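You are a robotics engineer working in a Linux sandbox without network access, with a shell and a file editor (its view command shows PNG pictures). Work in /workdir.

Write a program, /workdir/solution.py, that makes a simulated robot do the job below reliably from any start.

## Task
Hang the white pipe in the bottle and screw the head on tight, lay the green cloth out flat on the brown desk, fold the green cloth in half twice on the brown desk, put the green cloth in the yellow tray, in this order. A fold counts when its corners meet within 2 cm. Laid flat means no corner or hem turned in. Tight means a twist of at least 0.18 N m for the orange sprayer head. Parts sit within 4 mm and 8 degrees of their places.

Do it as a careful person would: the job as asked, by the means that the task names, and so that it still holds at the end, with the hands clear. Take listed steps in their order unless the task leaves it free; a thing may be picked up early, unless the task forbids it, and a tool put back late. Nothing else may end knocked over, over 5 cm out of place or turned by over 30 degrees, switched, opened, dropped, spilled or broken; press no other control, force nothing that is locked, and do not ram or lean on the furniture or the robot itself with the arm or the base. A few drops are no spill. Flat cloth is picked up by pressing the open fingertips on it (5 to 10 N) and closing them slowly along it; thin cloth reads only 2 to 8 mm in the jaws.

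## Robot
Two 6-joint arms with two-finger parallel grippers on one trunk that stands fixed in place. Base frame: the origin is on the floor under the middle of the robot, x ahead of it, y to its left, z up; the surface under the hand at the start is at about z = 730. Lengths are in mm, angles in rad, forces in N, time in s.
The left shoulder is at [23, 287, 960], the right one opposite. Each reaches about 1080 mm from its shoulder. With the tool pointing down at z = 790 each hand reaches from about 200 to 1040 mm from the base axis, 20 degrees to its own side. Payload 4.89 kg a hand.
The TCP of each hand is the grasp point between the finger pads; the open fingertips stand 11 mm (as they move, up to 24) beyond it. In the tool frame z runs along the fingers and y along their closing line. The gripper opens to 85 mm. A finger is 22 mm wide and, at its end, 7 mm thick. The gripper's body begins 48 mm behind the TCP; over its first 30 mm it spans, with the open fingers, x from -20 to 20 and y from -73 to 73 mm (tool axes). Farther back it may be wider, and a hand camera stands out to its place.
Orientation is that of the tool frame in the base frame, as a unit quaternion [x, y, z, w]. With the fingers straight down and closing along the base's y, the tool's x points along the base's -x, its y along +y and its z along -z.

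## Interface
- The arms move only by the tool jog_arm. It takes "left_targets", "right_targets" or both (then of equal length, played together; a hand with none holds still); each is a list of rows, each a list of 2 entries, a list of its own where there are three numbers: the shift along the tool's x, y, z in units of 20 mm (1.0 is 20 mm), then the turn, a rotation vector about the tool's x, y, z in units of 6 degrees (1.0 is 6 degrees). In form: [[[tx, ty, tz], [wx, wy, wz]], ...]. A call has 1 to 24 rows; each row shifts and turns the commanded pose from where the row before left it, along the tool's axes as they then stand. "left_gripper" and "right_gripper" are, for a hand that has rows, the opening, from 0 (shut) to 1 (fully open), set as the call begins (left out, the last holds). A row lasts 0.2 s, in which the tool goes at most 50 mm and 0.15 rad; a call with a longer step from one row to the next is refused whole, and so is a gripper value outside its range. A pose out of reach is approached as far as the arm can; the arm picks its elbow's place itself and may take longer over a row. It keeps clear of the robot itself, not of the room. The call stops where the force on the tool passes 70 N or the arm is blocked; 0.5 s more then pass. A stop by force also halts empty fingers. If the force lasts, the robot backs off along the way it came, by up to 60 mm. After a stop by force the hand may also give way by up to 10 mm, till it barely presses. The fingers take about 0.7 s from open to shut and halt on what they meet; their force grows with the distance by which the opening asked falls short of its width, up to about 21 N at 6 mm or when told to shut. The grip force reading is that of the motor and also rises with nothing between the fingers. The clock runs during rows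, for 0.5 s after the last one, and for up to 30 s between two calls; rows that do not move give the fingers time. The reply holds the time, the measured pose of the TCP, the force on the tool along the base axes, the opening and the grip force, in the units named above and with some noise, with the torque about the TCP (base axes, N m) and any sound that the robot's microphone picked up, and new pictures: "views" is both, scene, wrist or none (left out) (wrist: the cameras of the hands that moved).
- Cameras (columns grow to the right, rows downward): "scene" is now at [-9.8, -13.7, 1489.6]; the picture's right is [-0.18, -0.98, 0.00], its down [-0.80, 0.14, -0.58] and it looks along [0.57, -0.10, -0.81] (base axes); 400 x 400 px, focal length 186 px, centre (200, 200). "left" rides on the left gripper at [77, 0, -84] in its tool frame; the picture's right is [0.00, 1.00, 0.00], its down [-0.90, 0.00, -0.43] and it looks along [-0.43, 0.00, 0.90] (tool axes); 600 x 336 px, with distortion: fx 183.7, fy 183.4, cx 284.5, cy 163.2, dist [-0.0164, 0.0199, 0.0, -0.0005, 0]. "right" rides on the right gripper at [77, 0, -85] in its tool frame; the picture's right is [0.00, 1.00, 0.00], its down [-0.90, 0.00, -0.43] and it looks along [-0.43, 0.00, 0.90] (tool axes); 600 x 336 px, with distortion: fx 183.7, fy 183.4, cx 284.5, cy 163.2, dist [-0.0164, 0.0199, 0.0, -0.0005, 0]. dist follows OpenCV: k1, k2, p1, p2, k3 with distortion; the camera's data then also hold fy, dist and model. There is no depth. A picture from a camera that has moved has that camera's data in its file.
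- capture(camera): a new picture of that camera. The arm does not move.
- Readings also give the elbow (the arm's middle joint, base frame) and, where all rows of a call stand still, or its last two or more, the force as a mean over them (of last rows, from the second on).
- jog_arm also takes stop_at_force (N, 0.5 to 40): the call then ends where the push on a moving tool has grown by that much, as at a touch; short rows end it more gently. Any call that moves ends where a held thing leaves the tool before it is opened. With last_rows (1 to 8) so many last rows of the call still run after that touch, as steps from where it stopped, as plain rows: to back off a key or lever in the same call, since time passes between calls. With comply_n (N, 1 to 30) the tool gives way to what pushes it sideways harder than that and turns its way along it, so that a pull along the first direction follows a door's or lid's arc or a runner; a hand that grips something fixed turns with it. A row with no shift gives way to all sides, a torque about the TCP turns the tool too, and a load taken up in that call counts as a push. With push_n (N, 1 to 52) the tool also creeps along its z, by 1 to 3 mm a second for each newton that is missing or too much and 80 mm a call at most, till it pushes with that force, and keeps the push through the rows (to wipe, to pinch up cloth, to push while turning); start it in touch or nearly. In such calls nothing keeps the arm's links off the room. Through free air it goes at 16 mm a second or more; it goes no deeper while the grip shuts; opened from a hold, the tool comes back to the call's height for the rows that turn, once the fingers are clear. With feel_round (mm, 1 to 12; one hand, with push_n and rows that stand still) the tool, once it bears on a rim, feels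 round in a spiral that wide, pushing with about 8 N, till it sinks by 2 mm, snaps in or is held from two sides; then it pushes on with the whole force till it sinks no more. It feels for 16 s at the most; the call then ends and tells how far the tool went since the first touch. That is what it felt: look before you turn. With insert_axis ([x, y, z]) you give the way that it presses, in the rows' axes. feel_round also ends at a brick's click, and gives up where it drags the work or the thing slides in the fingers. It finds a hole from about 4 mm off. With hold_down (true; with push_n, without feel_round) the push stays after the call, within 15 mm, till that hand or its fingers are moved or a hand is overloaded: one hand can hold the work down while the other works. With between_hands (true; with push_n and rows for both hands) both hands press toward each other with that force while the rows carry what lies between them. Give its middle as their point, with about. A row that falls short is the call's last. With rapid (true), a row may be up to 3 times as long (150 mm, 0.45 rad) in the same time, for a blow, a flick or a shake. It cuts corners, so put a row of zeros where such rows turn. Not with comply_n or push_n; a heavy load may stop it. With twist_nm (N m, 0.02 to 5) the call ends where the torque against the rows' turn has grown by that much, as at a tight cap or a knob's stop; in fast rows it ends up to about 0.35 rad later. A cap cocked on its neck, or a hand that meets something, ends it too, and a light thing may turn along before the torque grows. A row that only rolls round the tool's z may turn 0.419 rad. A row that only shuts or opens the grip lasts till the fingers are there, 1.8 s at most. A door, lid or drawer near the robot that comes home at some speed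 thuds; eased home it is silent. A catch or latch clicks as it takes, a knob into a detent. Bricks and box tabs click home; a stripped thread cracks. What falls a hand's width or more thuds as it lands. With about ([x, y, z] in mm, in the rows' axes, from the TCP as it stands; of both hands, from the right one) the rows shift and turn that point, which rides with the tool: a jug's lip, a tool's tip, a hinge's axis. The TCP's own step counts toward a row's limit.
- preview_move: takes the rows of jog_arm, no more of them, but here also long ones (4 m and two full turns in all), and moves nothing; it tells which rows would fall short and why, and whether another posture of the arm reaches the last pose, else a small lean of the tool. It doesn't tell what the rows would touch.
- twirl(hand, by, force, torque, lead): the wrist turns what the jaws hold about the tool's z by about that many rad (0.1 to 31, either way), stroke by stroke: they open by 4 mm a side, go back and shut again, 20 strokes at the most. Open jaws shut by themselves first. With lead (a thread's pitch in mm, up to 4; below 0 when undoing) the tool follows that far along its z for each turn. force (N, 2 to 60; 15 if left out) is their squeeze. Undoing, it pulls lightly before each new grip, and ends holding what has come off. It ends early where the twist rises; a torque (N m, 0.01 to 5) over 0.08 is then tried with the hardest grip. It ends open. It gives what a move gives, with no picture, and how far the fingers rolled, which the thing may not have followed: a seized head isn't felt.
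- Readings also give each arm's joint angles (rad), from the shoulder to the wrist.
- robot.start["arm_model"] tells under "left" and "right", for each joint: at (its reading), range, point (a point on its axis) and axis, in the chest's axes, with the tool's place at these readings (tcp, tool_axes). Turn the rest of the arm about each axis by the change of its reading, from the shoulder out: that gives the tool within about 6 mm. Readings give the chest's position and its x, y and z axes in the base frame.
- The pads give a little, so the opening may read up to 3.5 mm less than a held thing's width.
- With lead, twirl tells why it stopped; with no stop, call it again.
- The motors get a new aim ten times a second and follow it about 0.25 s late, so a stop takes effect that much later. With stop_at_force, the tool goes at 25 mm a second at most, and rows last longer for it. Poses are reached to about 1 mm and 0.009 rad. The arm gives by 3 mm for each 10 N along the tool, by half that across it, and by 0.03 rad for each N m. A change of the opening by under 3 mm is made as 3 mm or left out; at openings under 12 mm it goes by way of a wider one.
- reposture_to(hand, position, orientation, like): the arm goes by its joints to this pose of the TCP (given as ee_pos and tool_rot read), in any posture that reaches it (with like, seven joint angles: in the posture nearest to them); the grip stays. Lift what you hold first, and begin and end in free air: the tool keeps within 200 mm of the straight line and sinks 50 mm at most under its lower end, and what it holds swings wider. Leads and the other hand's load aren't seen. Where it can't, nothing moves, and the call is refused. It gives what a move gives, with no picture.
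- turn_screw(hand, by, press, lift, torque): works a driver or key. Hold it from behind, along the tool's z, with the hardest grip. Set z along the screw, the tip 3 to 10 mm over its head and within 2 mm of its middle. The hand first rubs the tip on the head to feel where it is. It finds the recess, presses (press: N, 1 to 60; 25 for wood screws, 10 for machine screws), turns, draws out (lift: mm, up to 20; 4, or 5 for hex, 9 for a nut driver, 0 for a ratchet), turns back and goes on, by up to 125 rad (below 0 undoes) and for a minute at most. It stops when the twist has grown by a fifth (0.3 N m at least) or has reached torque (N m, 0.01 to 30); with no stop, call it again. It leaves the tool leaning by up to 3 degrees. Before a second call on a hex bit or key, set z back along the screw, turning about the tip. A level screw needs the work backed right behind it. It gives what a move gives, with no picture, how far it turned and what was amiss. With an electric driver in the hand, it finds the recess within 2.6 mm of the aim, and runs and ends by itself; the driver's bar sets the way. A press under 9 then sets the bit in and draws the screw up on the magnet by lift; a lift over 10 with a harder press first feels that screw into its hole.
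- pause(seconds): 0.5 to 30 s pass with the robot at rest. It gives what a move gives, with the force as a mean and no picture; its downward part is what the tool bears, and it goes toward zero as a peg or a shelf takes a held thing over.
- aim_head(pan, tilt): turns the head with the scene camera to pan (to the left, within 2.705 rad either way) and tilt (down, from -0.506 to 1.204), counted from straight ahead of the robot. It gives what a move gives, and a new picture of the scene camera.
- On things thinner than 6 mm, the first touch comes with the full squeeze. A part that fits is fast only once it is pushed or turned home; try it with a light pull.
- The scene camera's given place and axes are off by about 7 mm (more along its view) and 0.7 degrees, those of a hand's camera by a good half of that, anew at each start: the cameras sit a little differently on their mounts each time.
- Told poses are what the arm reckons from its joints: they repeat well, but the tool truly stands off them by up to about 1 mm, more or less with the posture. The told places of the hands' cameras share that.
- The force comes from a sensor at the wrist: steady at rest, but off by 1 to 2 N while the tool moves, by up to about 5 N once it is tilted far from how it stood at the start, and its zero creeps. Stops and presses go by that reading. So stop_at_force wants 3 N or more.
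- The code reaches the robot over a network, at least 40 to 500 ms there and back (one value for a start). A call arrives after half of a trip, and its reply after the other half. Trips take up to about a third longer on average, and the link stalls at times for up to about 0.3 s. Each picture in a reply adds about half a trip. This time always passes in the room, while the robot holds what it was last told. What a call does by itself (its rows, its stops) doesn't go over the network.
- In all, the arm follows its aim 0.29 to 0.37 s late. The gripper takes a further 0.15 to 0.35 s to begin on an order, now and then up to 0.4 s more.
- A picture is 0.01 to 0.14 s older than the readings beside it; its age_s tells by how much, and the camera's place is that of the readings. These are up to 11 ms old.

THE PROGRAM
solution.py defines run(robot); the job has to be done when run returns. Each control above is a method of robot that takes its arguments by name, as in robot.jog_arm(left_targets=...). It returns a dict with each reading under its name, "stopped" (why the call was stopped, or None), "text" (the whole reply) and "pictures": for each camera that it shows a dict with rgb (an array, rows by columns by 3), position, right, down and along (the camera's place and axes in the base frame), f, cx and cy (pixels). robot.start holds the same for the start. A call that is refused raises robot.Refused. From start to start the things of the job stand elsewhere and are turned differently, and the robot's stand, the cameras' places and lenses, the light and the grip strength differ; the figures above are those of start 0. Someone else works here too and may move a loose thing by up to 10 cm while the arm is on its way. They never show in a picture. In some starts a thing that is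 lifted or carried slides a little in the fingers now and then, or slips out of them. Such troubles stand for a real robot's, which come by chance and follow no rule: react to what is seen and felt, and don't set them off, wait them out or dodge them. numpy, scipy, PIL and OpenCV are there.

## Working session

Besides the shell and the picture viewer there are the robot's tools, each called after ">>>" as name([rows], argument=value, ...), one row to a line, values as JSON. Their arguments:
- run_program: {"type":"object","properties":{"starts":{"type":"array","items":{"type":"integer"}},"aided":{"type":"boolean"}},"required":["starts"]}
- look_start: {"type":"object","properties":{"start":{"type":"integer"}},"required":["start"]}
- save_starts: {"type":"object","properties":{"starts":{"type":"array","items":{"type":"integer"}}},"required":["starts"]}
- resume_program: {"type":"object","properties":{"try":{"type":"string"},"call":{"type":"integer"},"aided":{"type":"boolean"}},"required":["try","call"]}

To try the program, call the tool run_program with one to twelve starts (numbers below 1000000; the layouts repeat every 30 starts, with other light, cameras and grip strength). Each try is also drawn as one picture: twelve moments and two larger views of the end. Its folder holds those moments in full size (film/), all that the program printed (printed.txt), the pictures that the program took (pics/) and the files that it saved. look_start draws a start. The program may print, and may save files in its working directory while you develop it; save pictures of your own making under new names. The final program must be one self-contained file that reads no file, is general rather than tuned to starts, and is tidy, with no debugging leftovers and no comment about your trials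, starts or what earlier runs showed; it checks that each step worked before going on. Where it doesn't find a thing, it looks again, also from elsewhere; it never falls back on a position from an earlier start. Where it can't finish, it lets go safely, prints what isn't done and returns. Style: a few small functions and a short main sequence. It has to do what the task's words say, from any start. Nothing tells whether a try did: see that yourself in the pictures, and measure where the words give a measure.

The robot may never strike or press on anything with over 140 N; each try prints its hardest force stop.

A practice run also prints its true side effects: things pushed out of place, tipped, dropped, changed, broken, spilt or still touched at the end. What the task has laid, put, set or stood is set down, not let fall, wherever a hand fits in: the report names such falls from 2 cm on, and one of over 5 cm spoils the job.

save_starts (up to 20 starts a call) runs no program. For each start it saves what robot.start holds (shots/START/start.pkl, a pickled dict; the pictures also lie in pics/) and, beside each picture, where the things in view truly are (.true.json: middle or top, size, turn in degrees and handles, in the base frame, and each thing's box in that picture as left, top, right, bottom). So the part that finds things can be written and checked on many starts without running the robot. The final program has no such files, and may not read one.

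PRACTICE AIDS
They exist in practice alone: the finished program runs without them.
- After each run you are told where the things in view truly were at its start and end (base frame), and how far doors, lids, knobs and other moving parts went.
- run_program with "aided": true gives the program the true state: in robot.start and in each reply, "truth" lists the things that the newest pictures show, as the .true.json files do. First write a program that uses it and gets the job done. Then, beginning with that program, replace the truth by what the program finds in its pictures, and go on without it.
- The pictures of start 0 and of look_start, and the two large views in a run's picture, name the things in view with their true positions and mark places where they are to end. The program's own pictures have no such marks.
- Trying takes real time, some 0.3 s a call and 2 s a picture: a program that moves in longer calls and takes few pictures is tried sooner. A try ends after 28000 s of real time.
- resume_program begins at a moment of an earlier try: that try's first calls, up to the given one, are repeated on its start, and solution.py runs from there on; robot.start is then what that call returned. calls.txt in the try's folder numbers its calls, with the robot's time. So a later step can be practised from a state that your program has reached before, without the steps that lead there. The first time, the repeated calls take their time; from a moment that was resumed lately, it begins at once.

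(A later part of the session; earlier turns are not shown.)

```bash
cd /workdir/dev; cat f/d_cloth.py
```

```text
# ---- Handling the cloth

BENCH = at([530, 170], DESK)


def survey(rig, around, height, hand="left"):
    eye = at(np.clip(around[:2], [300, -150], [760, 650]), DESK + height)
    return Cloth(rig.look_from(hand, eye), around)


def find_cloth(rig):
    """The cloth, looked for from one place over the desk after another."""
    rig.park("right")
    for offset in (0, 0), (150, 200), (200, -150), (-150, 200), (-150, -150):
        try:
            cloth = survey(rig, BENCH + at(offset, 0), 440)
        except Trouble:
            continue
        if dist(cloth.middle, BENCH + at(offset, 0)) > 90 or cloth.area < 30000:
            return survey(rig, cloth.middle, 280 if cloth.area < 30000 else 440)
        return cloth
    raise Trouble("the cloth is nowhere to be seen")


def desk_edge(rig):
    """The y of the desk's left edge, as seen from straight above it."""
    y = BENCH[1] + 330
    for x in 2 * [520, 440, 600]:
        seen = find_edge(rig.look_from("left", np.array([x, y, DESK + 300])), [x, y])
        if seen is not None and abs(seen - y) < 20:
            return seen
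        y = y if seen is None else seen
    raise Trouble("the desk's left edge is nowhere to be seen")


def touch_down(rig, spots, opening):
    """Sets the fingertips down at {hand: (point, rotation)}."""
    rig.travel({h: [(at(rig.place(h), max(rig.place(h)[2], 860)), None), (at(p, 860), R), (at(p, TOUCH + 22), R)]
                for h, (p, R) in spots.items()}, grip=opening)
    for hand, (p, R) in spots.items():
        rig.go(hand, at(p, TOUCH - 12), R, step=4, stop_at_force=4)


def drag(rig, spots, by):
    """Slides the cloth along the desk under the shut fingers."""
    touch_down(rig, spots, 0)
    rig.shift(spots, by, step=12, push_n=4)
    rig.shift(spots, 90 * UP)


def press(rig, spots):
    touch_down(rig, spots, 0)
    rig.jog({h: [STILL] * 2 for h in spots}, push_n=8)
    rig.shift(spots, 60 * UP)


def holding(rig, hands):
    return all(0.4 < rig.width(h) < 20 for h in hands)


def pinch(rig, spots, opening=42):
    """Pinches up the cloth at {hand: (point, rotation)}; tells whether each hand holds it."""
    touch_down(rig, spots, opening)
    rig.jog({h: [STILL] * 5 for h in spots}, 0, push_n=7)
    rig.shift(spots, 7 * UP, step=4, grip=0)
    log('! p' + ','.join('%.1f' % rig.width(h) for h in spots))  #dbg
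    return holding(rig, spots)


def pinch_corner(rig, hand, corner, k, prefer=np.pi):
    """Pinches a corner with the jaws closing across its side k."""
    return pinch(rig, {hand: (corner.place + 18 * sum(corner.sides), across(corner.sides[1 - k], prefer))})


def hold_up(rig, turns, middle, span):
    """Lifts the cloth with both hands to `middle` and pulls it taut along y, by `span` at most; tells the span."""
    left, right = map(rig.place, HANDS)
    half, centre, swing = min(dist(left, right), span) * 0.47, (left + right) / 2, bearing(left - right)
    routes = {}
    for hand in HANDS:
        routes[hand] = [(at(centre, 0.3 * centre[2] + 0.7 * middle[2]) + SIDE[hand] * half * way(swing), None)]
        poses = glide(hand, (at(centre, middle[2]), rig.pose(hand)[1]), (middle, turns[hand]), 3)
        for s, (p, R) in zip((1 / 3, 2 / 3, 1), poses):
            routes[hand].append((p + SIDE[hand] * half * way(swing + s * wrap(np.pi / 2 - swing)), R))
    rig.travel(routes, step=25)
    if not rig.travel({h: [(middle + SIDE[h] * span / 2 * Y, None)] for h in HANDS}, step=3, stop_at_force=3):
        span = dist(*map(rig.place, HANDS)) - 6
        rig.travel({h: [(middle + SIDE[h] * span / 2 * Y, None)] for h in HANDS})
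    return span


def fling(rig, turns, span, length, ahead, end):
    """Holds the cloth up and swings it down along x, so that it lands stretched out behind the hands at `end`."""
    swing = np.array([(-145, 0, 0), (140, 0, -50), (105, 0, -105), (80, 0, -110), (40, 0, -30)])
    swing = swing * [ahead * min(1, length / 220 + 0.1), 0, (length - 5) / 295]
    run = swing[:, 0].sum() * X + 30 * ahead * X
    span = hold_up(rig, turns, at(end - run, TOUCH + length + 30), span)
    ends = {h: at(rig.place(h) + run, TOUCH + 4) for h in HANDS}
    rig.jog({h: [[(step @ rig.pose(h)[1] / 20).tolist(), [0, 0, 0]] for step in swing] for h in HANDS}, rapid=True)
    rig.travel({h: [(p - 8 * ahead * X + 5 * UP, None), (p, None)] for h, p in ends.items()}, step=15)
    log('! S%d' % span)  #dbg
    return span


def clamp(rig, hem, inward, depth):
    """Slips the left jaws round a hem that stands out over the desk's edge and shuts them; tells their width."""
    R = tool_down(bearing(-normal(inward)), -1.15 * inward)
    p = at(hem + depth * inward, DESK + 6) - 21 * R[:, 2]
    rig.go("left", p - 50 * inward + 100 * UP, R, grip=44)
    rig.settle("left", p - 50 * inward, R)
    rig.go("left", p, R, step=6, stop_at_force=5)
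    return rig.grip("left", 0, 3)


def unclamp(rig):
    rig.travel({"left": [(rig.place("left") + 9 * UP, None)] * 2}, grip=24)
    rig.withdraw("left", 70, step=15)


# ---- Laying it flat

def facing(corner, k=0):
    """1 or -1, by the way round from a corner's side k to its other side."""
    return np.sign(np.cross(corner.sides[k], corner.sides[1 - k])[2])


def take_tip(rig, cloth):
    """Draws out the cloth's far left tip and pinches it; tells the way into the cloth and how that corner faces."""
    tip, inward = cloth.tip(unit([0.4, 1, 0]))
    drag(rig, {"left": (tip + 4 * inward, across(inward))}, -75 * inward)
    cloth = survey(rig, tip - 35 * inward, 260)
    tip, inward = cloth.tip(-inward)
    for corner in cloth.corners():
        if corner.fit > 0.5 and dist(corner.place, tip) < 30:
            log('! clean')  #dbg
            pinch_corner(rig, "left", corner, 1)
            return unit(sum(corner.sides)), facing(corner)
    pinch(rig, {"left": (tip + 16 * inward, across(inward))})
    return inward, 0


def trail(rig, R):
    """Lets the cloth hang from the left hand and draws it out along the desk."""
    rig.park("right")
    path = [(-120, 430), (-100, 380), (60, 275), (190, 140), (265, 40)]
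    route = [(at(BENCH + [-20, y, 0], TOUCH + z), R) for y, z in path]
    rig.travel({"left": [(at(rig.place("left"), 900), None)] + route}, step=28)


def next_corner(corners, held, face):
    """An open corner that shares a side with the held one, and that side; None if there is none."""
    for corner in corners:
        for k in (0, 1):
            straight = corner.sides[k] @ unit(held - corner.place) > (0.7 if facing(corner) == -face else 0.9)
            if corner.fit > 0.55 and straight and dist(held, corner.place) < SIDES[k] + 5:
                return corner, k


def far_hem(cloth, corners):
    """A place on a straight hem near one of the corners, else on the cloth's right tip: (place, along, inward, face)."""
    best, spot = 14, None
    for corner in corners:
        for k in (0, 1):
            along, inward = corner.sides[k], corner.sides[1 - k]
            u, v = ((cloth.points - corner.place) @ side for side in (along, inward))
            stray = [v[abs(u - s) < 4].min(initial=99) for s in (52, 70, 88)]
            if np.abs(stray).max() < best:
                best = np.abs(stray).max()
                spot = corner.place + 70 * along + (stray[1] + 15) * inward, along, inward + along / 2, facing(corner, k)
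    tip, inward = cloth.tip(-Y)
    return spot or (tip + 45 * inward, normal(inward), inward, 1)


def unfurl(rig, cloth):
    """Opens the crumpled cloth; tells which way it was flung by two corners, or 0 if it did not come to that."""
    inward, face = take_tip(rig, cloth)
    R, trailed = rig.pose("left")[1], False
    for step in range(7):
        if not holding(rig, ["left"]):
            break
        if not trailed:
            trail(rig, turned(R, inward, (0, 2, -2, 0)[step // 2] * X - Y))
        trailed = not trailed
        cloth = survey(rig, BENCH - [20, 40, 0], 330 if trailed else 400, "right")
        held = at(rig.place("left"), DESK)
        corners = [c for c in cloth.corners() if c.fit > 0.5 and dist(c.place, held) > 190]
        if next_corner(corners, held, face):
            corner, k = next_corner(corners, held, face)
            log('! B%d' % k)  #dbg
            if pinch_corner(rig, "right", corner, k):
                ahead, trailed = facing(corner, k), True
                turns = {"left": turned(R, inward, -Y - ahead * X), "right": turned(rig.pose("right")[1], corner.sides[k], Y)}
                span = fling(rig, turns, SIDES[k] + 10, SIDES[1 - k] - 15, ahead, BENCH + (30 + 180 * ahead) * X)
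                if span < SIDES[k] - 25 and holding(rig, ["right"]):
                    return ahead
            rig.let_go(["right"])
        elif trailed:
            spot, along, into, ahead = far_hem(cloth, [c for c in corners if dist(c.place, held) > 280])
            log('! hem')  #dbg
            if pinch(rig, {"right": (spot, across(along))}):
                turns = {"left": turned(R, inward, -Y), "right": turned(rig.pose("right")[1], into, Y)}
                fling(rig, turns, 380, 245, ahead, BENCH + (20 + 140 * ahead) * X)
            rig.let_go(["right"])
    return 0


def open_side(cloth):
    """The best side with both corners open: (corner for the left hand, for the right, side), or None."""
    best, side = 0, None
    for pair in combinations([c for c in cloth.corners() if c.fit > 0.5], 2):
        a, b = sorted(pair, key=lambda corner: -corner.place[1])
        chord = unit(b.place - a.place)
        for k in (0, 1):
            straight = min(a.sides[k] @ chord, -b.sides[k] @ chord)
            score = a.fit + b.fit + straight + 0.3 * abs(chord[1])
            if (score > best and straight > 0.8 and -60 < dist(a.place, b.place) - SIDES[k] < 20
                    and a.sides[1 - k] @ b.sides[1 - k] > 0):
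                best, side = score, (a, b, k)
    return side


def spread(rig, a, b, k, turn_over):
    """Takes two corners and flings the cloth out; tells which way, or 0 if a hand missed."""
    corners = dict(zip(HANDS, (a, b)))
    if not all(pinch_corner(rig, h, corners[h], k, np.pi - SIDE[h] * 0.5) for h in HANDS):
        return 0
    ahead = facing(b, k) * (-1 if turn_over else 1)
    turns = {h: turned(rig.pose(h)[1], corners[h].sides[k], -SIDE[h] * Y) for h in HANDS}
    fling(rig, turns, SIDES[k] - 38, SIDES[1 - k] - 15, ahead, BENCH + (30 + 180 * ahead) * X)
    return ahead


def tug(rig, box, back):
    """Draws the hem that landed first back a little, which pulls out a pleat."""
    hem = box.middle + (box.depth / 2 - 20) * back
    drag(rig, {h: (hem + SIDE[h] * (box.width / 2 - 35) * box.left, tool_down(np.pi)) for h in HANDS}, 50 * back)


def lies_flat(cloth, slack):
    short, long = sorted(cloth.box()[3:])
    log('! [%dx%d g%d a%d]' % (*cloth.box()[3:], cloth.gap(), cloth.area / SIDES[0] / SIDES[1] * 100), opened())  #dbg
    return (short > SIDES[0] - 9 - slack and long > SIDES[1] - 9 - slack and cloth.gap() < 17 + slack
            and cloth.area > 0.89 * SIDES[0] * SIDES[1] - 300 * slack)


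def end_turns(along):
    """The rotations with which the hands take the two ends of a line that runs towards the left hand."""
    return {h: across(normal(along), np.pi - SIDE[h] * 0.5) for h in HANDS}


def inspect_corners(rig, middle, along):
    """Each hand looks closely at one end of the spread cloth; tells where the corners lie, and how far each is off."""
    outward = np.array([[SIDE[h] * along, s * normal(along)] for h in HANDS for s in (1, -1)])
    ideal = middle + np.array(SIDES[::-1]) / 2 @ outward
    ends = dict(zip(HANDS, ideal.reshape(2, 2, 3).mean(1)))
    rig.travel({h: [(at(ends[h], 880), R)] for h, R in end_turns(along).items()}, grip=85)
    seen = {h: Cloth(rig.look(h), ends[h]).corners() for h in HANDS}
    found = [next((c for c in seen[HANDS[k // 2]] if dist(c.place, p) < 35), Corner(0, p, None)) for k, p in enumerate(ideal)]
    places, fits = np.array([c.place for c in found]), np.array([c.fit for c in found])
    square = places[[1, 0, 3, 2]] + places[[2, 3, 0, 1]] - places[[3, 2, 1, 0]]
    turned_in = ((square - places) * outward.sum(1)).sum(1) / np.sqrt(2)
    log('! fits', *(fits * 100).astype(int), 'in', *turned_in.round().astype(int), 'sides', *[int(dist(places[a], places[b])) for a, b in ((0, 1), (2, 3), (0, 2), (1, 3))], 'true', *true_sides(places))  #dbg
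    return places, fits, turned_in


def smooth_corners(rig, box):
    """Brushes out a corner that is turned in and presses them all; tells where they lie, or None if one stays in."""
    along = box.left if box.width > box.depth else box.ahead
    for attempt in range(3):
        places, fits, turned_in = inspect_corners(rig, box.middle, along)
        k = np.argmin(fits - turned_in / 200)
        if fits.min() > 0.7 - 0.05 * attempt and turned_in.max() < 10 + attempt:
            break
        if attempt == 2:
            return None
        log('! brush', k)  #dbg
        hand, out = HANDS[k // 2], unit(places[k] - box.middle)
        rig.park(HANDS[1 - k // 2])
        start = box.middle + 135 * out
        rig.travel({hand: [(at(start, 860), across(out)), (at(start, TOUCH + 4), None)]}, grip=0)
        rig.shift([hand], 100 * out, step=10)
        rig.shift([hand], 90 * UP)
    for k in (0, 1):
        spots = {h: places[2 * n + k] + 28 * unit(box.middle - places[2 * n + k]) for n, h in enumerate(HANDS)}
        press(rig, {h: (spots[h], R) for h, R in end_turns(along).items()})
    return inspect_corners(rig, box.middle, along)[0]


def lay_flat(rig, edge):
    """Lays the cloth out flat; tells where its corners lie, those for the left hand first."""
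    cloth, spreads = find_cloth(rig), 0
    for attempt in range(10):
        if cloth.tip(Y)[0][1] > edge - 85 and cloth.middle[1] > BENCH[1] + 80 or not 330 < cloth.middle[0] < 760:
            log('! recentre')  #dbg
            drag(rig, {"left": (cloth.tip(unit(BENCH - cloth.middle))[0] / 2 + cloth.middle / 2, tool_down(np.pi))}, at(BENCH - cloth.middle, 0))
            cloth = find_cloth(rig)
        side = open_side(cloth) if cloth.area > 30000 and spreads < 3 else None
        ahead, spreads = (spread(rig, *side, spreads == 1), spreads + 1) if side else (unfurl(rig, cloth), 0)
        rig.let_go(HANDS)
        cloth = find_cloth(rig)
        if ahead and lies_flat(cloth, 22):
            tug(rig, cloth.box(), -ahead * cloth.box().ahead)
            cloth = find_cloth(rig)
        if lies_flat(cloth, attempt):
            corners = smooth_corners(rig, cloth.box())
            if corners is not None:
                return corners
            cloth = find_cloth(rig)
    raise Trouble("the cloth would not lie flat")


# ---- Folding it

STRIP, STACK = SIDES[0] / 2, SIDES[1] / 2 - 5


def fold_lengthwise(rig, corners, edge):
    """Lifts the cloth by its middle line and lays it down doubled, its left end over the desk's edge."""
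    left, right = corners.reshape(2, 2, 3).mean(1)
    along, turns = unit(left - right), end_turns(left - right)
    if not pinch(rig, {"left": (left - 16 * along, turns["left"]), "right": (right + 16 * along, turns["right"])}, 52):
        raise Trouble("the cloth slipped from a hand")
    turns = {h: turned(R, along, Y) for h, R in turns.items()}
    y = edge + 34 - SIDES[1] / 2
    x = next(x for x in range(630, 0, -10) if reachable("right", at([x + 15, y - 140], TOUCH), turns["right"]))
    fling(rig, turns, SIDES[1] - 32, STRIP - 15, 1, at([x, y], DESK))
    rig.let_go(HANDS, 35)
    rig.park("right")
    strip = survey(rig, at([x - STRIP / 2, y + 30], DESK), 300)
    box = strip.box()
    log('! F1', pairs(), '[%dx%d g%d] over%d' % (box.depth, box.width, strip.gap(), strip.tip(Y)[0][1] - edge))  #dbg
    if not (abs(box.depth - STRIP) < 12 and abs(box.width - SIDES[1]) < 14 and strip.gap() < 22):
        raise Trouble("the first fold came out uneven")
    return strip


def fold_across(rig, strip):
    """Takes the strip's left end and lays it on the right one; tells where the four corners then lie."""
    _, ahead, left, _, _ = strip.box()
    first, last = (strip.corner_towards(s * left - ahead) for s in (1, -1))
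    log('! err', *corner_errors(first, last))  #dbg
    width = clamp(rig, first + STRIP / 2 * ahead, -left, 21)
    log('! w%.1f' % width)  #dbg
    if not 1.6 < width < 4:
        raise Trouble("the strip's end did not come between the jaws")
    p, R = rig.pose("left")
    start = p + FINGERTIP * R[:, 2]
    end = at(last + (start - first) @ ahead * ahead + ((first - start) @ left + 4) * left, DESK + 14)
    arc = [tip_pose(start + (end - start) * (1 - np.cos(np.pi * s)) / 2 + 0.375 * dist(start, end) * np.sin(np.pi * s) * UP,
                    turn(1.75 * s * ahead) @ R) for s in np.arange(1, 13) / 12]
    rig.travel({"left": arc}, step=18)
    unclamp(rig)
    offs('F2', -left, ahead)  #dbg
    press(rig, {"left": (last + 19 * (ahead + left), across(ahead + left))})
    stack = survey(rig, last + 50 * (ahead + left), 230)
    box = stack.box()
    offs('P', -left, ahead); log('! [%dx%d g%d]' % (box.depth, box.width, stack.gap()), *['%d:%d/%d' % (c.fit * 100, (c.place - last) @ left, (c.place - last) @ ahead) for c in stack.corners()[:2]], 'K%d/%d' % ((stack.corner_towards(-left - ahead) - last) @ left, (stack.corner_towards(-left - ahead) - last) @ ahead))  #dbg
    if box.depth > STRIP + 18 or box.width > STACK:
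        raise Trouble("the second fold came out uneven")
    return stack


# ---- Putting it in the tray

def shove(rig, middle, ahead, pivot, angle, run):
    """Pushes the stack from behind its first fold: clockwise round the pivot by `angle`, then straight on."""
    R = across(normal(ahead), np.pi + angle / 2)
    start = middle - (STRIP / 2 + 23) * ahead
    touch_down(rig, {"left": (start, R)}, 80)
    start = at(start, rig.place("left")[2])
    turns = [turn(-UP * a) for a in np.linspace(0, angle, int(angle / 0.07) + 2)]
    poses = [(start, R)] + [(pivot + Q @ (start + 12 * ahead - pivot), Q @ R) for Q in turns]
    (p, R), ahead = poses[-1], turns[-1] @ ahead
    poses += [(p + s * ahead, R) for s in np.linspace(0, run, int(run / 12) + 2)[1:]]
    rig.jog({"left": to_rows(poses)}, push_n=2)
    rig.shift(["left"], 4 * UP - 8 * ahead)
    rig.shift(["left"], 60 * UP)


def corners_over_edge(rig, stack, edge):
    """Turns the stack until its four corners stand out over the desk's edge; tells where, and the way into it."""
    onward = -X
    for _ in range(5):
        box = stack.box()
        ahead = max((box.ahead, box.left, -box.ahead, -box.left), key=lambda side: side @ onward)
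        corner = stack.corner_towards(ahead + normal(ahead))
        offs('moved', normal(ahead), -ahead); log('! over%d h%.2f' % (corner[1] - edge, bearing(ahead)), *corner_errors(corner))  #dbg
        if corner[1] > edge + 32:
            return corner, -unit(ahead + normal(ahead))
        middle = corner - STACK / 2 * normal(ahead) + (((stack.points - corner) @ ahead).min() + STRIP / 2) * ahead
        angle, pivot = max(wrap(bearing(ahead) - 1.05), 0), middle - 90 * normal(ahead)
        corner, onward = pivot + turn(-UP * angle) @ (corner - pivot), turn(-UP * angle) @ ahead
        run = max((edge + 40 - corner[1]) / onward[1], 0)
        log('! run%d' % run)  #dbg
        shove(rig, middle, ahead, pivot, angle, run)
        stack = survey(rig, corner + run * onward - 30 * Y, 230)
    raise Trouble("the folded cloth would not slide")


def landing(tray):
    """The left hand's way down into the tray, its camera turned away from the bottle."""
    u, v = (side * np.sign(side @ (tray.neck - tray.place)) for side in (way(tray.heading), normal(way(tray.heading))))
    middle = tray.place - 32 * u - 3 * v
    for slant in sorted(np.arange(-0.5, 0.5, 0.02), key=abs):
        back, heading = turn(UP * slant) @ unit(v - u), bearing(-u - v) + slant
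        poses = [tip_pose(at(middle + s * back, FLOOR + z), tool_down(heading, -lean * back))
                 for s, z, lean in ((50, 420, 0), (128, 300, 0), (128, 192, 0), (-68, 16, 0.35))]
        rolls = [posture("left", *pose).roll for pose in poses]
        if max(np.abs(rolls)) < 3 and np.ptp(rolls) < 2:
            log('! slant%.2f' % slant)  #dbg
            return poses
    raise Trouble("the tray is out of reach")


def put_in_tray(rig, stack, tray, edge):
    tray.look()
    tray.slide([500, -60])
    rig.go("right", [380, -400, 1100], tool_down(np.pi))
    corner, inward = corners_over_edge(rig, stack, edge)
    width = clamp(rig, corner, inward, 26)
    log('! w%.1f' % width)  #dbg
    if not 2 < width < 8:
        raise Trouble("the folded cloth did not come between the jaws")
    p, heading = rig.place("left"), bearing(-normal(inward))
    rise = [(at(p + s * inward, TOUCH + z), tool_down(heading, -lean * inward))
            for s, z, lean in ((15, 50, 0.6), (120, 170, 0), (160, 230, 0), (160, 420, 0))]
    over, *down = landing(tray)
    rig.travel({"left": rise + [over]}, step=22)
    rig.look('left'); offs('air', X, Y)  #dbg
    if not holding(rig, ["left"]):
        raise Trouble("the folded cloth slipped out")
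    rig.travel({"left": down}, step=12)
    offs('down', X, Y)  #dbg
    unclamp(rig)
    rig.go("left", at(rig.place("left"), ABOVE + 30))
    rig.look_from('left', at(tray.place, 1080)); offs('T', X, Y); in_tray()  #dbg
    rig.park("left")
```

```bash
cd /workdir/dev; cat f/b_see.py; cat f/e_main.py; cat f/z_dbg.py
```

```text
# ---- Seeing

class View:
    """A picture and the geometry of its camera."""

    def __init__(self, picture, shift=0.0):
        self.rgb = np.asarray(picture["rgb"])
        self.eye = np.array(picture["position"], float) + shift
        self.axes = np.array([picture["right"], picture["down"], picture["along"]], float)
        self.focal = np.array([picture["f"], picture.get("fy", picture["f"])])
        self.centre = np.array([picture["cx"], picture["cy"]])
        self.lens = np.array(picture.get("dist", np.zeros(5)), float)
        self.clear = np.ones(self.rgb.shape[:2], np.float32)

    def pixels(self, points):
        c = (np.asarray(points, float) - self.eye) @ self.axes.T
        depth = np.maximum(c[..., 2], 1e-3)
        x, y = c[..., 0] / depth, c[..., 1] / depth
        k1, k2, p1, p2, k3 = self.lens
        r2 = np.minimum(x * x + y * y, 5.0)
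        gain = 1 + r2 * (k1 + r2 * (k2 + r2 * k3))
        x, y = x * gain + 2 * p1 * x * y + p2 * (r2 + 2 * x * x), y * gain + p1 * (r2 + 2 * y * y) + 2 * p2 * x * y
        return np.stack([x, y], -1) * self.focal + self.centre

    def hide(self, points):
        cv2.fillConvexPoly(self.clear, cv2.convexHull(self.pixels(points).astype(np.int32)), 0)

    def sample(self, points, image):
        uv = np.clip(self.pixels(points), -1e4, 1e4).astype(np.float32)
        return cv2.remap(image, uv[..., 0], uv[..., 1], cv2.INTER_LINEAR)


class Plan:
    """A level square of the room as a view shows it from above; rows run along x, columns along y."""

    def __init__(self, view, centre, half, z, pitch):
        self.origin, self.pitch = at(centre, z) - [half, half, 0], pitch
        n = int(2 * half / pitch) + 1
        self.points = self.place(np.indices((n, n)).transpose(1, 2, 0))
        self.rgb = view.sample(self.points, view.rgb).astype(np.float32)
        self.seen = view.sample(self.points, view.clear) > 0.99

    def place(self, cells):
        cells = np.asarray(cells, float)
        return self.origin + np.concatenate([cells, 0 * cells[..., :1]], -1) * self.pitch

    def read(self, image, points):
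        cells = (np.asarray(points)[..., :2] - self.origin[:2]) / self.pitch
        return ndimage.map_coordinates(image, np.moveaxis(cells, -1, 0), order=1, output=np.float32)


def smooth(image, sigma):
    return cv2.GaussianBlur(np.asarray(image, np.float32), (0, 0), sigma)


def closed(mask, radius):
    disc = cv2.getStructuringElement(cv2.MORPH_ELLIPSE, (2 * radius + 1,) * 2)
    return cv2.morphologyEx(mask.astype(np.uint8), cv2.MORPH_CLOSE, disc)


def biggest(mask):
    labels, _ = ndimage.label(mask)
    return labels == 1 + np.argmax(np.bincount(labels.ravel(), minlength=2)[1:])


def tint(rgb, a, b):
    """How much one colour channel outweighs another."""
    rgb = np.asarray(rgb, np.float32) + 12
    return np.log(rgb[..., a] / rgb[..., b])


def climb(score, start, steps, rounds):
    """The parameters near `start` with the best score; `score` rates many rows of parameters at once."""
    best, steps = np.array(start, float), np.array(steps, float)
    for _ in range(rounds):
        trials = best + lattice(*[np.arange(-3, 4)] * len(best)) * steps
        scores = score(trials)
        best, steps = trials[np.argmax(scores)], steps / 2.5
    return best, float(scores.max())


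def placed(shape, poses):
    """The flat points of `shape` moved by each of the poses (x, y, angle)."""
    c, s = np.cos(poses[:, 2:3]), np.sin(poses[:, 2:3])
    u, v = np.transpose(shape)
    return np.stack([poses[:, :1] + c * u - s * v, poses[:, 1:2] + s * u + c * v], -1)


def gripper_parts(opening):
    """Corner points of both fingers and the palm (tool frame)."""
    y, tip = opening / 2, FINGERTIP - 14 * (opening / 85) ** 3
    outline = (y - 2, tip), (y + 11, tip), (y + 40, tip - 52), (80, -62), (y - 4, -45)
    finger = np.array([[x, a, z] for x in (-14, 14) for a, z in outline])
    return finger, finger * [1, -1, 1], lattice([-38, 38], [-45, 45], [-55, -70])


def pad_outline(margin):
    """Points along the edges of both open finger pads, `margin` outside them (tool frame)."""
    x, y, z = 11 + margin, 42.5 - margin, 7.5 + margin
    edges = [([x, 44, z], [x, 47.5, z]), ([9, y, z], [-9, y, z]), ([-x, y, 5], [-x, y, -19])]
    half = np.vstack([np.linspace(a, b, 10) for a, b in edges])
    return np.vstack([half, half * [1, -1, 1]])


def camera_error(view, p, R):
    """How far a hand's camera sits off its told place (tool frame), from where the open fingers show."""
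    light = np.log(smooth(view.rgb.mean(2), 0.6) + 8)

    def contrast(shifts, margin=0.7, cap=2.0):
        outer, inner = (view.sample(p + (pad_outline(m) - shifts[:, None]) @ R.T, light) for m in (margin, -margin))
        return np.minimum(outer - inner, cap).mean(1)

    trials = lattice(np.arange(-11, 12), np.arange(-11, 12), np.arange(-18, 19, 1.5))
    return climb(contrast, trials[np.argmax(contrast(trials, 1.2, 0.5))], [0.5, 0.5, 0.8], 4)[0]


# ---- Finding the tray and the parts

FLOOR, RIM, NECK = DESK + 4, DESK + 53, DESK + 154
TRAY = (270.0, 226.0)
Thing = namedtuple("Thing", "fit place heading")


def blobs(plan, image, size, count):
    """The places where an image is brightest against its surroundings."""
    image = smooth(image, size) - smooth(image, 3 * size)
    cells = np.argwhere((image == ndimage.maximum_filter(image, 7)) & plan.seen)
    return plan.place(cells[np.argsort(-image[tuple(cells.T)])[:count]])


def match(plan, image, seeds, edges, step):
    """Fits edges (u0, v0, u1, v1) and their mirror images, each brighter by `step` on its left, round a seed."""
    ends = np.array(edges + [(u1, -v1, u0, -v0) for u0, v0, u1, v1 in edges], float).reshape(-1, 2, 2)
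    points = np.vstack([np.linspace(a, b, 8) for a, b in ends])
    left = np.repeat([unit(b - a)[::-1] * [-1, 1] for a, b in ends], 8, 0)

    def contrasts(poses, gaps=(2.5, -5), cap=step):
        inner, outer = (plan.read(image, placed(points + gap * left, poses)) for gap in gaps)
        return np.clip((inner - outer) / cap, -1, 1).reshape(len(poses), len(ends), 8).mean(2)

    def fit(poses):
        each = contrasts(poses)
        return (each.mean(1) + each.min(1)) / 2

    trials = [lattice([x], [y], np.arange(0, 2 * np.pi, 0.025)) for x, y, _ in seeds]
    starts = np.array([poses[np.argmax(contrasts(poses).mean(1))] for poses in trials])
    starts = starts[np.argsort(-contrasts(starts).mean(1))[:8]]
    pose, best = max((climb(fit, start, [2, 2, 0.03], 2) for start in starts), key=lambda result: result[1])
    pose, _ = climb(lambda poses: contrasts(poses, (2, -2), 9 * step).mean(1), pose, [1, 1, 0.015], 3)
    return Thing(best, at(pose, DESK), pose[2])


def yellow_patch(plan):
    return plan.points[biggest(closed((smooth(tint(plan.rgb, 0, 2), 0.7) > 0.8) & plan.seen, 3))]


def find_tray(view, around):
    """The tray's middle and the way along its longer side."""
    patch = yellow_patch(Plan(view, around, 340, RIM, 2.0))
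    if len(patch) < 500:
        return Thing(0, at(around, DESK), 0)
    middle, sides, degrees = cv2.minAreaRect(patch[:, :2].astype(np.float32))
    fit = 1 - dist(sorted(sides, reverse=True), TRAY) / 40
    return Thing(fit, at(middle, DESK), np.radians(degrees + 90 * (sides[1] > sides[0])))


def find_pipe(view, around):
    """The pipe's flange and the way from there to its short end."""
    plan = Plan(view, around, 260, FLOOR + 10, 1.0)
    pale = smooth(tint(plan.rgb, 2, 0) + 0.5 * np.log(plan.rgb[..., 2] + 12), 0.8)
    edges = [(-135, -2.5, -80, -2.5), (-75, -2.5, -20, -2.5), (-7, -9, 2, -9), (6, -6, 12, -6), (15.5, -4, 15.5, 0)]
    return match(plan, pale, blobs(plan, pale, 5, 60), edges, 0.8)


def find_head(view, around):
    """The axis of the head's collar and the way its nozzle points."""
    plan = Plan(view, around, 230, FLOOR + 60, 1.0)
    r, g, b = np.moveaxis(smooth(plan.rgb, 0.7) + 10, -1, 0)
    red = np.clip((r - g - 0.48 * (r - b)) / r / 0.15, 0, 1)
    white = np.clip(1 - (g - b) / r / 0.5, 0, 1) * (1 - red) - red
    edges = [(-58, -9, -36, -9), (-32, -9, -12, -9), (-7, -4, -7, 0), (3, -6.5, -3, -6.5)]
    nozzle = match(plan, white, blobs(plan, red, 4, 10), edges, 0.5)
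    return nozzle._replace(place=nozzle.place - 42 * way(nozzle.heading))


def find_bottle(view, around):
    """The bottle's axis, from the pale ring under its neck."""
    plan = Plan(view, around, 230, NECK - 30, 1.0)
    light = np.log(smooth(plan.rgb[..., 2], 0.7) + 12)
    grey = np.clip(1 - abs(smooth(tint(plan.rgb, 0, 2), 1)) / 0.5, 0, 1) * plan.seen
    circle = np.array([way(a)[:2] for a in np.arange(0, 2 * np.pi, np.pi / 16)])

    def ring(places, inner=14.5, outer=19.5, cap=0.3):
        pale, dark, plain = (plan.read(image, places[:, None, :2] + radius * circle)
                             for image, radius in ((light, inner), (light, outer), (grey, inner)))
        return np.minimum((pale - dark) / cap, np.minimum(3 * plain, 1)).mean(1)

    trials = plan.points[::2, ::2].reshape(-1, 3)
    start = trials[np.argmax(ring(trials))]
    place, _ = climb(lambda places: ring(places, 15.5, 18.5, 0.6), start[:2], [0.8, 0.8], 2)
    return Thing(ring(start[None])[0], at(place, DESK), 0)


def pipe_direction(view, p, R, top, down):
    """The way that the held pipe points (tool frame), from a view of its side; None if it does not show."""
    pale = smooth(tint(view.rgb, 2, 0) + np.log(view.rgb[..., 2] + 12.0), 0.6)
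    poses = lattice(np.arange(-7, 7.5), [0], np.arctan2(down[2], down[0]) + np.arange(-0.5, 0.5, 0.008))
    poses[:, :2] = top[::2] + poses[:, :1] * [down[2], -down[0]]
    tube, left, right = (view.sample(p + placed(lattice(np.arange(40, 150, 4), [v]), poses) @ R.T[::2], pale)
                         for v in (0, 6, -6))
    ridge = np.clip(abs(2 * tube - left - right) - abs(left - right), 0, 0.3).mean(1)
    angle = poses[np.argmax(ridge), 2]
    log('! pd%d/%.1f' % (ridge.max() * 100, np.degrees(wrap(angle - np.arctan2(down[2], down[0])))))  #dbg
    return np.array([np.cos(angle), 0, np.sin(angle)]) if ridge.max() > 0.12 else None


# ---- Finding the cloth

SIDES = (276.0, 314.0)
Corner = namedtuple("Corner", "fit place sides")
Box = namedtuple("Box", "middle ahead left depth width")


def find_edge(view, around):
    """The y where the brown of the desk ends on the left; None if that does not show."""
    plan = Plan(view, around, 200, DESK, 1.0)
    brown = smooth(tint(plan.rgb, 0, 2), 1.5)
    step = (np.clip(brown[:, :-6] - brown[:, 6:], -0.3, 0.3) * (plan.seen[:, :-6] & plan.seen[:, 6:])).mean(0)
    return plan.origin[1] + 3 + np.argmax(step) if step.max() > 0.04 else None


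class Cloth:
    """The cloth as one view shows it: the desk points that it covers, and those of its corners that lie open."""

    def __init__(self, view, around):
        self.plan = plan = Plan(view, around, 330, DESK + 2, 2.0)
        rgb = smooth(plan.rgb, 0.5) + 4
        green, blue = np.log(rgb[..., 1] / rgb[..., 0]), np.log(rgb[..., 2] / rgb[..., 0])
        plain = plan.seen & (green < np.median(green[plan.seen]))
        green, blue = green - np.median(green[plain]), blue - np.median(blue[plain])
        green = (green - 0.6 * np.maximum(smooth(blue, 1), 0)) * plan.seen
        strong = smooth(green, 1.5) > 0.15
        if strong.sum() < 150:
            raise Trouble("lost sight of the cloth")
        self.green = green / np.percentile(green[strong], 80)
        self.mask = self.outline()
        self.points = plan.place(np.argwhere(self.mask))
        self.middle = self.points.mean(0)
        self.area = len(self.points) * plan.pitch ** 2
        self.hull = cv2.convexHull(self.points[:, :2].astype(np.float32))

    def outline(self):
        """The green patches near the largest one, and the pale band between them."""
        labels, n = ndimage.label(closed(smooth(self.green, 0.7) > 0.3, 3))
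        weight = ndimage.sum(self.green > 0.6, labels, np.arange(1, n + 1))
        near = np.unique(labels[ndimage.distance_transform_edt(labels != 1 + np.argmax(weight)) < 42])
        return closed(np.isin(labels, [k for k in near if k and weight[k - 1] > 15]), 36)

    def corner_fit(self, poses, mirror):
        """How well the plaid fits a corner at each pose, the angle being that of the short side."""
        inside = lattice(np.arange(2, 48, 3.0), np.arange(2, 50, 3.0))
        rim = np.array([p for a in range(-8, 45, 6) for b in (-5, -11) for p in ((a, b), (b, a))])
        u, v = inside.T
        plaid = 0.7 * np.cos(2 * np.pi * (u - 15.5) / 16.3) * (u > 6) - np.cos(2 * np.pi * (v - 1.5) / 13.5)
        cloth, desk = (self.plan.read(self.green, placed(s * [1, mirror], poses)) for s in (inside, rim))
        cloth -= cloth.mean(1, keepdims=True)
        likeness = cloth @ unit(plaid - plaid.mean()) / (np.linalg.norm(cloth, axis=1) + 1e-6)
        return likeness - 2 * np.maximum(desk - 0.1, 0).mean(1)

    def corners(self):
        """The open corners, best first, each with the ways along its short and its long side."""
        found = []
        edge = max(cv2.findContours(self.mask, cv2.RETR_EXTERNAL, cv2.CHAIN_APPROX_NONE)[0], key=len)
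        for point in self.plan.place(cv2.approxPolyDP(edge, 4, True)[:, 0, ::-1]):
            near = self.points[np.linalg.norm(self.points - point, axis=1) < 35]
            for mirror in (1, -1) if len(near) <= 420 else ():
                angle = bearing(near.mean(0) - point) - mirror * np.pi / 4
                trials = [*point[:2], angle] + lattice(*[np.arange(-12, 13, 3)] * 2, np.arange(-0.5, 0.55, 0.125))
                start = trials[np.argmax(self.corner_fit(trials, mirror))]
                pose, fit = climb(lambda poses: self.corner_fit(poses, mirror), start, [0.8, 0.8, 0.03], 1)
                corner = Corner(fit, at(pose, DESK), (way(pose[2]), way(pose[2] + mirror * np.pi / 2)))
                beside = corner.place + 15 * corner.sides[0] - 25 * corner.sides[1]
                if fit > 0.3 and cv2.pointPolygonTest(self.hull, tuple(beside[:2].tolist()), False) <= 0:
                    found.append(corner)
        found.sort(key=lambda corner: -corner.fit)
        return [c for k, c in enumerate(found) if all(dist(c.place, better.place) > 35 for better in found[:k])]

    def tip(self, direction):
        """The outermost point of the cloth in a direction, and the way from there into the cloth."""
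        reach = self.points @ direction
        tip = self.points[reach > reach.max() - 2].mean(0)
        return tip, unit(self.points[np.linalg.norm(self.points - tip, axis=1) < 45].mean(0) - tip)

    def corner_towards(self, direction):
        return self.tip(unit(direction))[0] + 6 * unit(direction)

    def box(self):
        """The smallest rectangle round the cloth."""
        centre, (depth, width), degrees = cv2.minAreaRect(self.hull)
        ahead = way(np.radians(degrees))
        if abs(ahead[0]) < abs(ahead[1]):
            ahead, depth, width = normal(ahead), width, depth
        ahead = ahead * np.sign(ahead[0])
        return Box(at(centre, DESK), ahead, normal(ahead), depth, width)

    def gap(self):
        """How far the cloth stays from a corner of its box, at worst."""
        return max(np.linalg.norm(self.points[:, :2] - p, axis=1).min() for p in cv2.boxPoints(cv2.minAreaRect(self.hull)))


# ---- The job

def clear_hands(rig):
    """Sets down what a hand still holds, and parks both."""
    for hand in HANDS:
        if holding(rig, [hand]):
            rig.go(hand, at(rig.place(hand), TOUCH + 10), step=10, stop_at_force=4)
        if rig.place(hand)[2] < ABOVE:
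            rig.grip(hand, 50)
            rig.withdraw(hand, 50)
            rig.go(hand, at(rig.place(hand), ABOVE))
    for hand in HANDS:
        rig.park(hand)


def put_away_cloth(rig, tray):
    """Lays the cloth flat, folds it and puts it in the tray, beginning anew if a step goes wrong."""
    edge = desk_edge(rig)
    log('! edge', edge - true_edge())  #dbg
    for attempts_left in (2, 1, 0):
        try:
            corners = lay_flat(rig, edge)
            log('! |')  #dbg
            stack = fold_across(rig, fold_lengthwise(rig, corners, edge))
            return put_in_tray(rig, stack, tray, edge)
        except Trouble as trouble:
            log('! AGAIN', trouble)  #dbg
            if not attempts_left:
                raise
            clear_hands(rig)
            tray.slide([tray.place[0], -275])


def run(robot):
    robot = Spy(robot)  #dbg
    rig = Rig(robot)
    robot.rig = rig  #dbg
    tray, step = None, "finding the tray"
    try:
        rig.park("left")
        tray = Tray(rig)
        tray.slide([np.clip(510 + (tray.place - tray.neck)[0], 485, 560), -275])
        step = "hanging the pipe"
        hang_pipe(rig, tray)
        step = "screwing the head on"
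        screw_head(rig, tray)
        step = "folding the cloth and putting it in the tray"
        log('! t%d\n! /' % rig.now['t'])  #dbg
        put_away_cloth(rig, tray)
    except (Trouble, robot.Refused) as trouble:
        print(f"Not done from {step} on: {trouble}")
        log('! TROUBLE', trouble)  #dbg
    clear_hands(rig)
    try:
        if tray:
            tray.look()
            tray.slide()
    except (Trouble, robot.Refused) as trouble:
        print(f"The tray is not back in its place: {trouble}")
    clear_hands(rig)
    offs('END', X, Y); log('! t%d' % rig.now['t'])  #dbg


import pickle, os, sys, time, traceback
G = {}
def things(r):
    return {x['name']: x for x in r.get('truth') or []}
def fmt(x):
    if isinstance(x, np.ndarray): return str(np.round(x, 1).tolist())
    if isinstance(x, (float, np.floating)): return '%.2f' % x
    return str(x)
def log(*a):
    with open('log.txt', 'a') as f: print(*[fmt(x) for x in a], file=f)
def extra(r):
    return [l[:200] for l in r['text'].split('\n') if not l.startswith(('left_', 'right_', 'chest', 'head pan', 't:', 'right joints', 'left joints', 'stops so far'))]
def truth_line(r):
    T = things(r); out = []
    for k in ('small bottle', 'suction pipe', 'orange sprayer head', 'yellow tray'):
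        if k in T: out.append('%s %s y%d t%d' % (k.split()[-1], [int(v) for v in T[k]['centre']], T[k]['yaw'], T[k]['tilt']))
    c = T.get('green cloth')
    if c: out.append('cloth %s %.2f top %d' % ([[int(v) for v in p] for p in c['own_corners']], c['lies_open'], c['top_z']))
    return out
class Spy:
    def __init__(s, robot):
        s.r = robot; s.start = robot.start; s.Refused = robot.Refused; s.n = 0; s.seen = {}; s.last = robot.start; s.truth = things(robot.start); G['spy'] = s
    def __getattr__(s, name):
        def call(**kw):
            r = getattr(s.r, name)(**kw); s.n += 1
            f = sys._getframe(1); who = []
            while f is not None:
                if f.f_code.co_filename.endswith('solution.py') and f.f_code.co_name not in ('jog', 'travel', 'go', 'shift', 'run', 'look', 'look_from', 'main', '<listcomp>', '<dictcomp>', '<genexpr>'): who.append(f.f_code.co_name)
                f = f.f_back
            who = '<'.join(who[:3])
            s.truth.update(things(r))
            if name == 'capture':
                cam = kw['camera']
                pickle.dump(dict(pic=r['pictures'][cam], truth=things(r), who=who, cam=cam, shift=s.rig.camera_shift[cam], now={k: v for k, v in s.last.items() if k.startswith(('left_', 'right_'))}), open('c%03d.pkl' % s.n, 'wb'))
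                log('#%d' % s.n, 'capture', cam, who)
            elif 't' in r and 'left_ee_pos' in r:
                s.last = r
                hs = [h for h in HANDS if h + '_targets' in kw or kw.get('hand') == h]
                log('#%d' % s.n, 't%.0f' % r['t'], who, {k: round(v, 2) for k, v in kw.items() if not k.endswith('_targets')} or '', *['%s %s F%s Tz%.2f w%.1f g%.0f' % (h[0], r[h + '_ee_pos'], [round(v) for v in r[h + '_ft_force']], r[h + '_torque'][2], r[h + '_width'], r[h + '_grasp_force']) for h in hs], *extra(r))
            else: log('#%d' % s.n, name, who, r['text'][:300].replace('\n', ' | '))
            new = [l for l in truth_line(r) if s.seen.get(l.split()[0]) != l]
            for l in new: s.seen[l.split()[0]] = l
            if new: log('      =', *new)
            return r
        return call
def safe(f):
    def g(*a):
        try: return f(*a)
        except KeyError: return ''
    return g
def TK(): return np.array(G['spy'].truth['green cloth']['own_corners'], float)
@safe
def pairs():
    K = TK(); return '/'.join(str(v) for v in sorted(int(dist(K[i], K[j])) for i, j in combinations(range(4), 2))[:2])
@safe
def opened(): return 'o%d' % (100 * G['spy'].truth['green cloth']['lies_open'])
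@safe
def true_sides(places):
    K = TK(); K = [K[np.argmin(np.linalg.norm(K - p, axis=1))] for p in places]
    return [int(dist(K[a], K[b])) for a, b in ((0, 1), (2, 3), (0, 2), (1, 3), (0, 3), (1, 2))] + ['z'] + [int(k[2] - 730) for k in K]
@safe
def corner_errors(*ps):
    K = TK(); return ['%d,%d' % tuple((p - K[np.linalg.norm(K - p, axis=1) < 40].mean(0))[:2]) if (np.linalg.norm(K - p, axis=1) < 40).any() else '?' for p in ps]
@safe
def offs(tag, f, side):
    K = TK(); m = K.mean(0); worst = max(dist(K[i], K[j]) for i, j in combinations(range(4), 2))
    log('!', tag, 'max%d' % worst, *(['%d/%d/%d' % ((k - m) @ f, (k - m) @ side, k[2] - 730) for k in K] if tag in ('F2', 'P', 'T') else []), 't%d' % (G['spy'].truth['green cloth']['top_z'] - 730))
def true_edge():
    t = G['spy'].truth.get('brown desk'); return t['top'][1] + 590 if t else 0
@safe
def in_tray():
    T = G['spy'].truth; t = T['yellow tray']; R = turn(-UP * np.radians(t['yaw']))
    log('! in', *['%d,%d,%d' % tuple(R @ (np.array(q) - at(t['centre'], 734))) for q in T['green cloth']['corners']])
def tell(rig, find, thing):
    kind = find.__name__[5:]; T = rig.robot.truth
    t = T.get({'tray': 'yellow tray', 'pipe': 'suction pipe', 'head': 'orange sprayer head', 'bottle': 'small bottle'}[kind])
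    if not t: return log('! %s%d' % (kind[0], thing.fit * 100))
    c, a = at(t['centre'], DESK), np.radians(t['yaw'])
    if kind == 'pipe': c = c + 62.5 * way(thing.heading)
    if kind == 'head': c = c + 14.5 * way(a)
    log('! %s%d/%.0f' % (kind[0], thing.fit * 100, dist(c, thing.place)))
```

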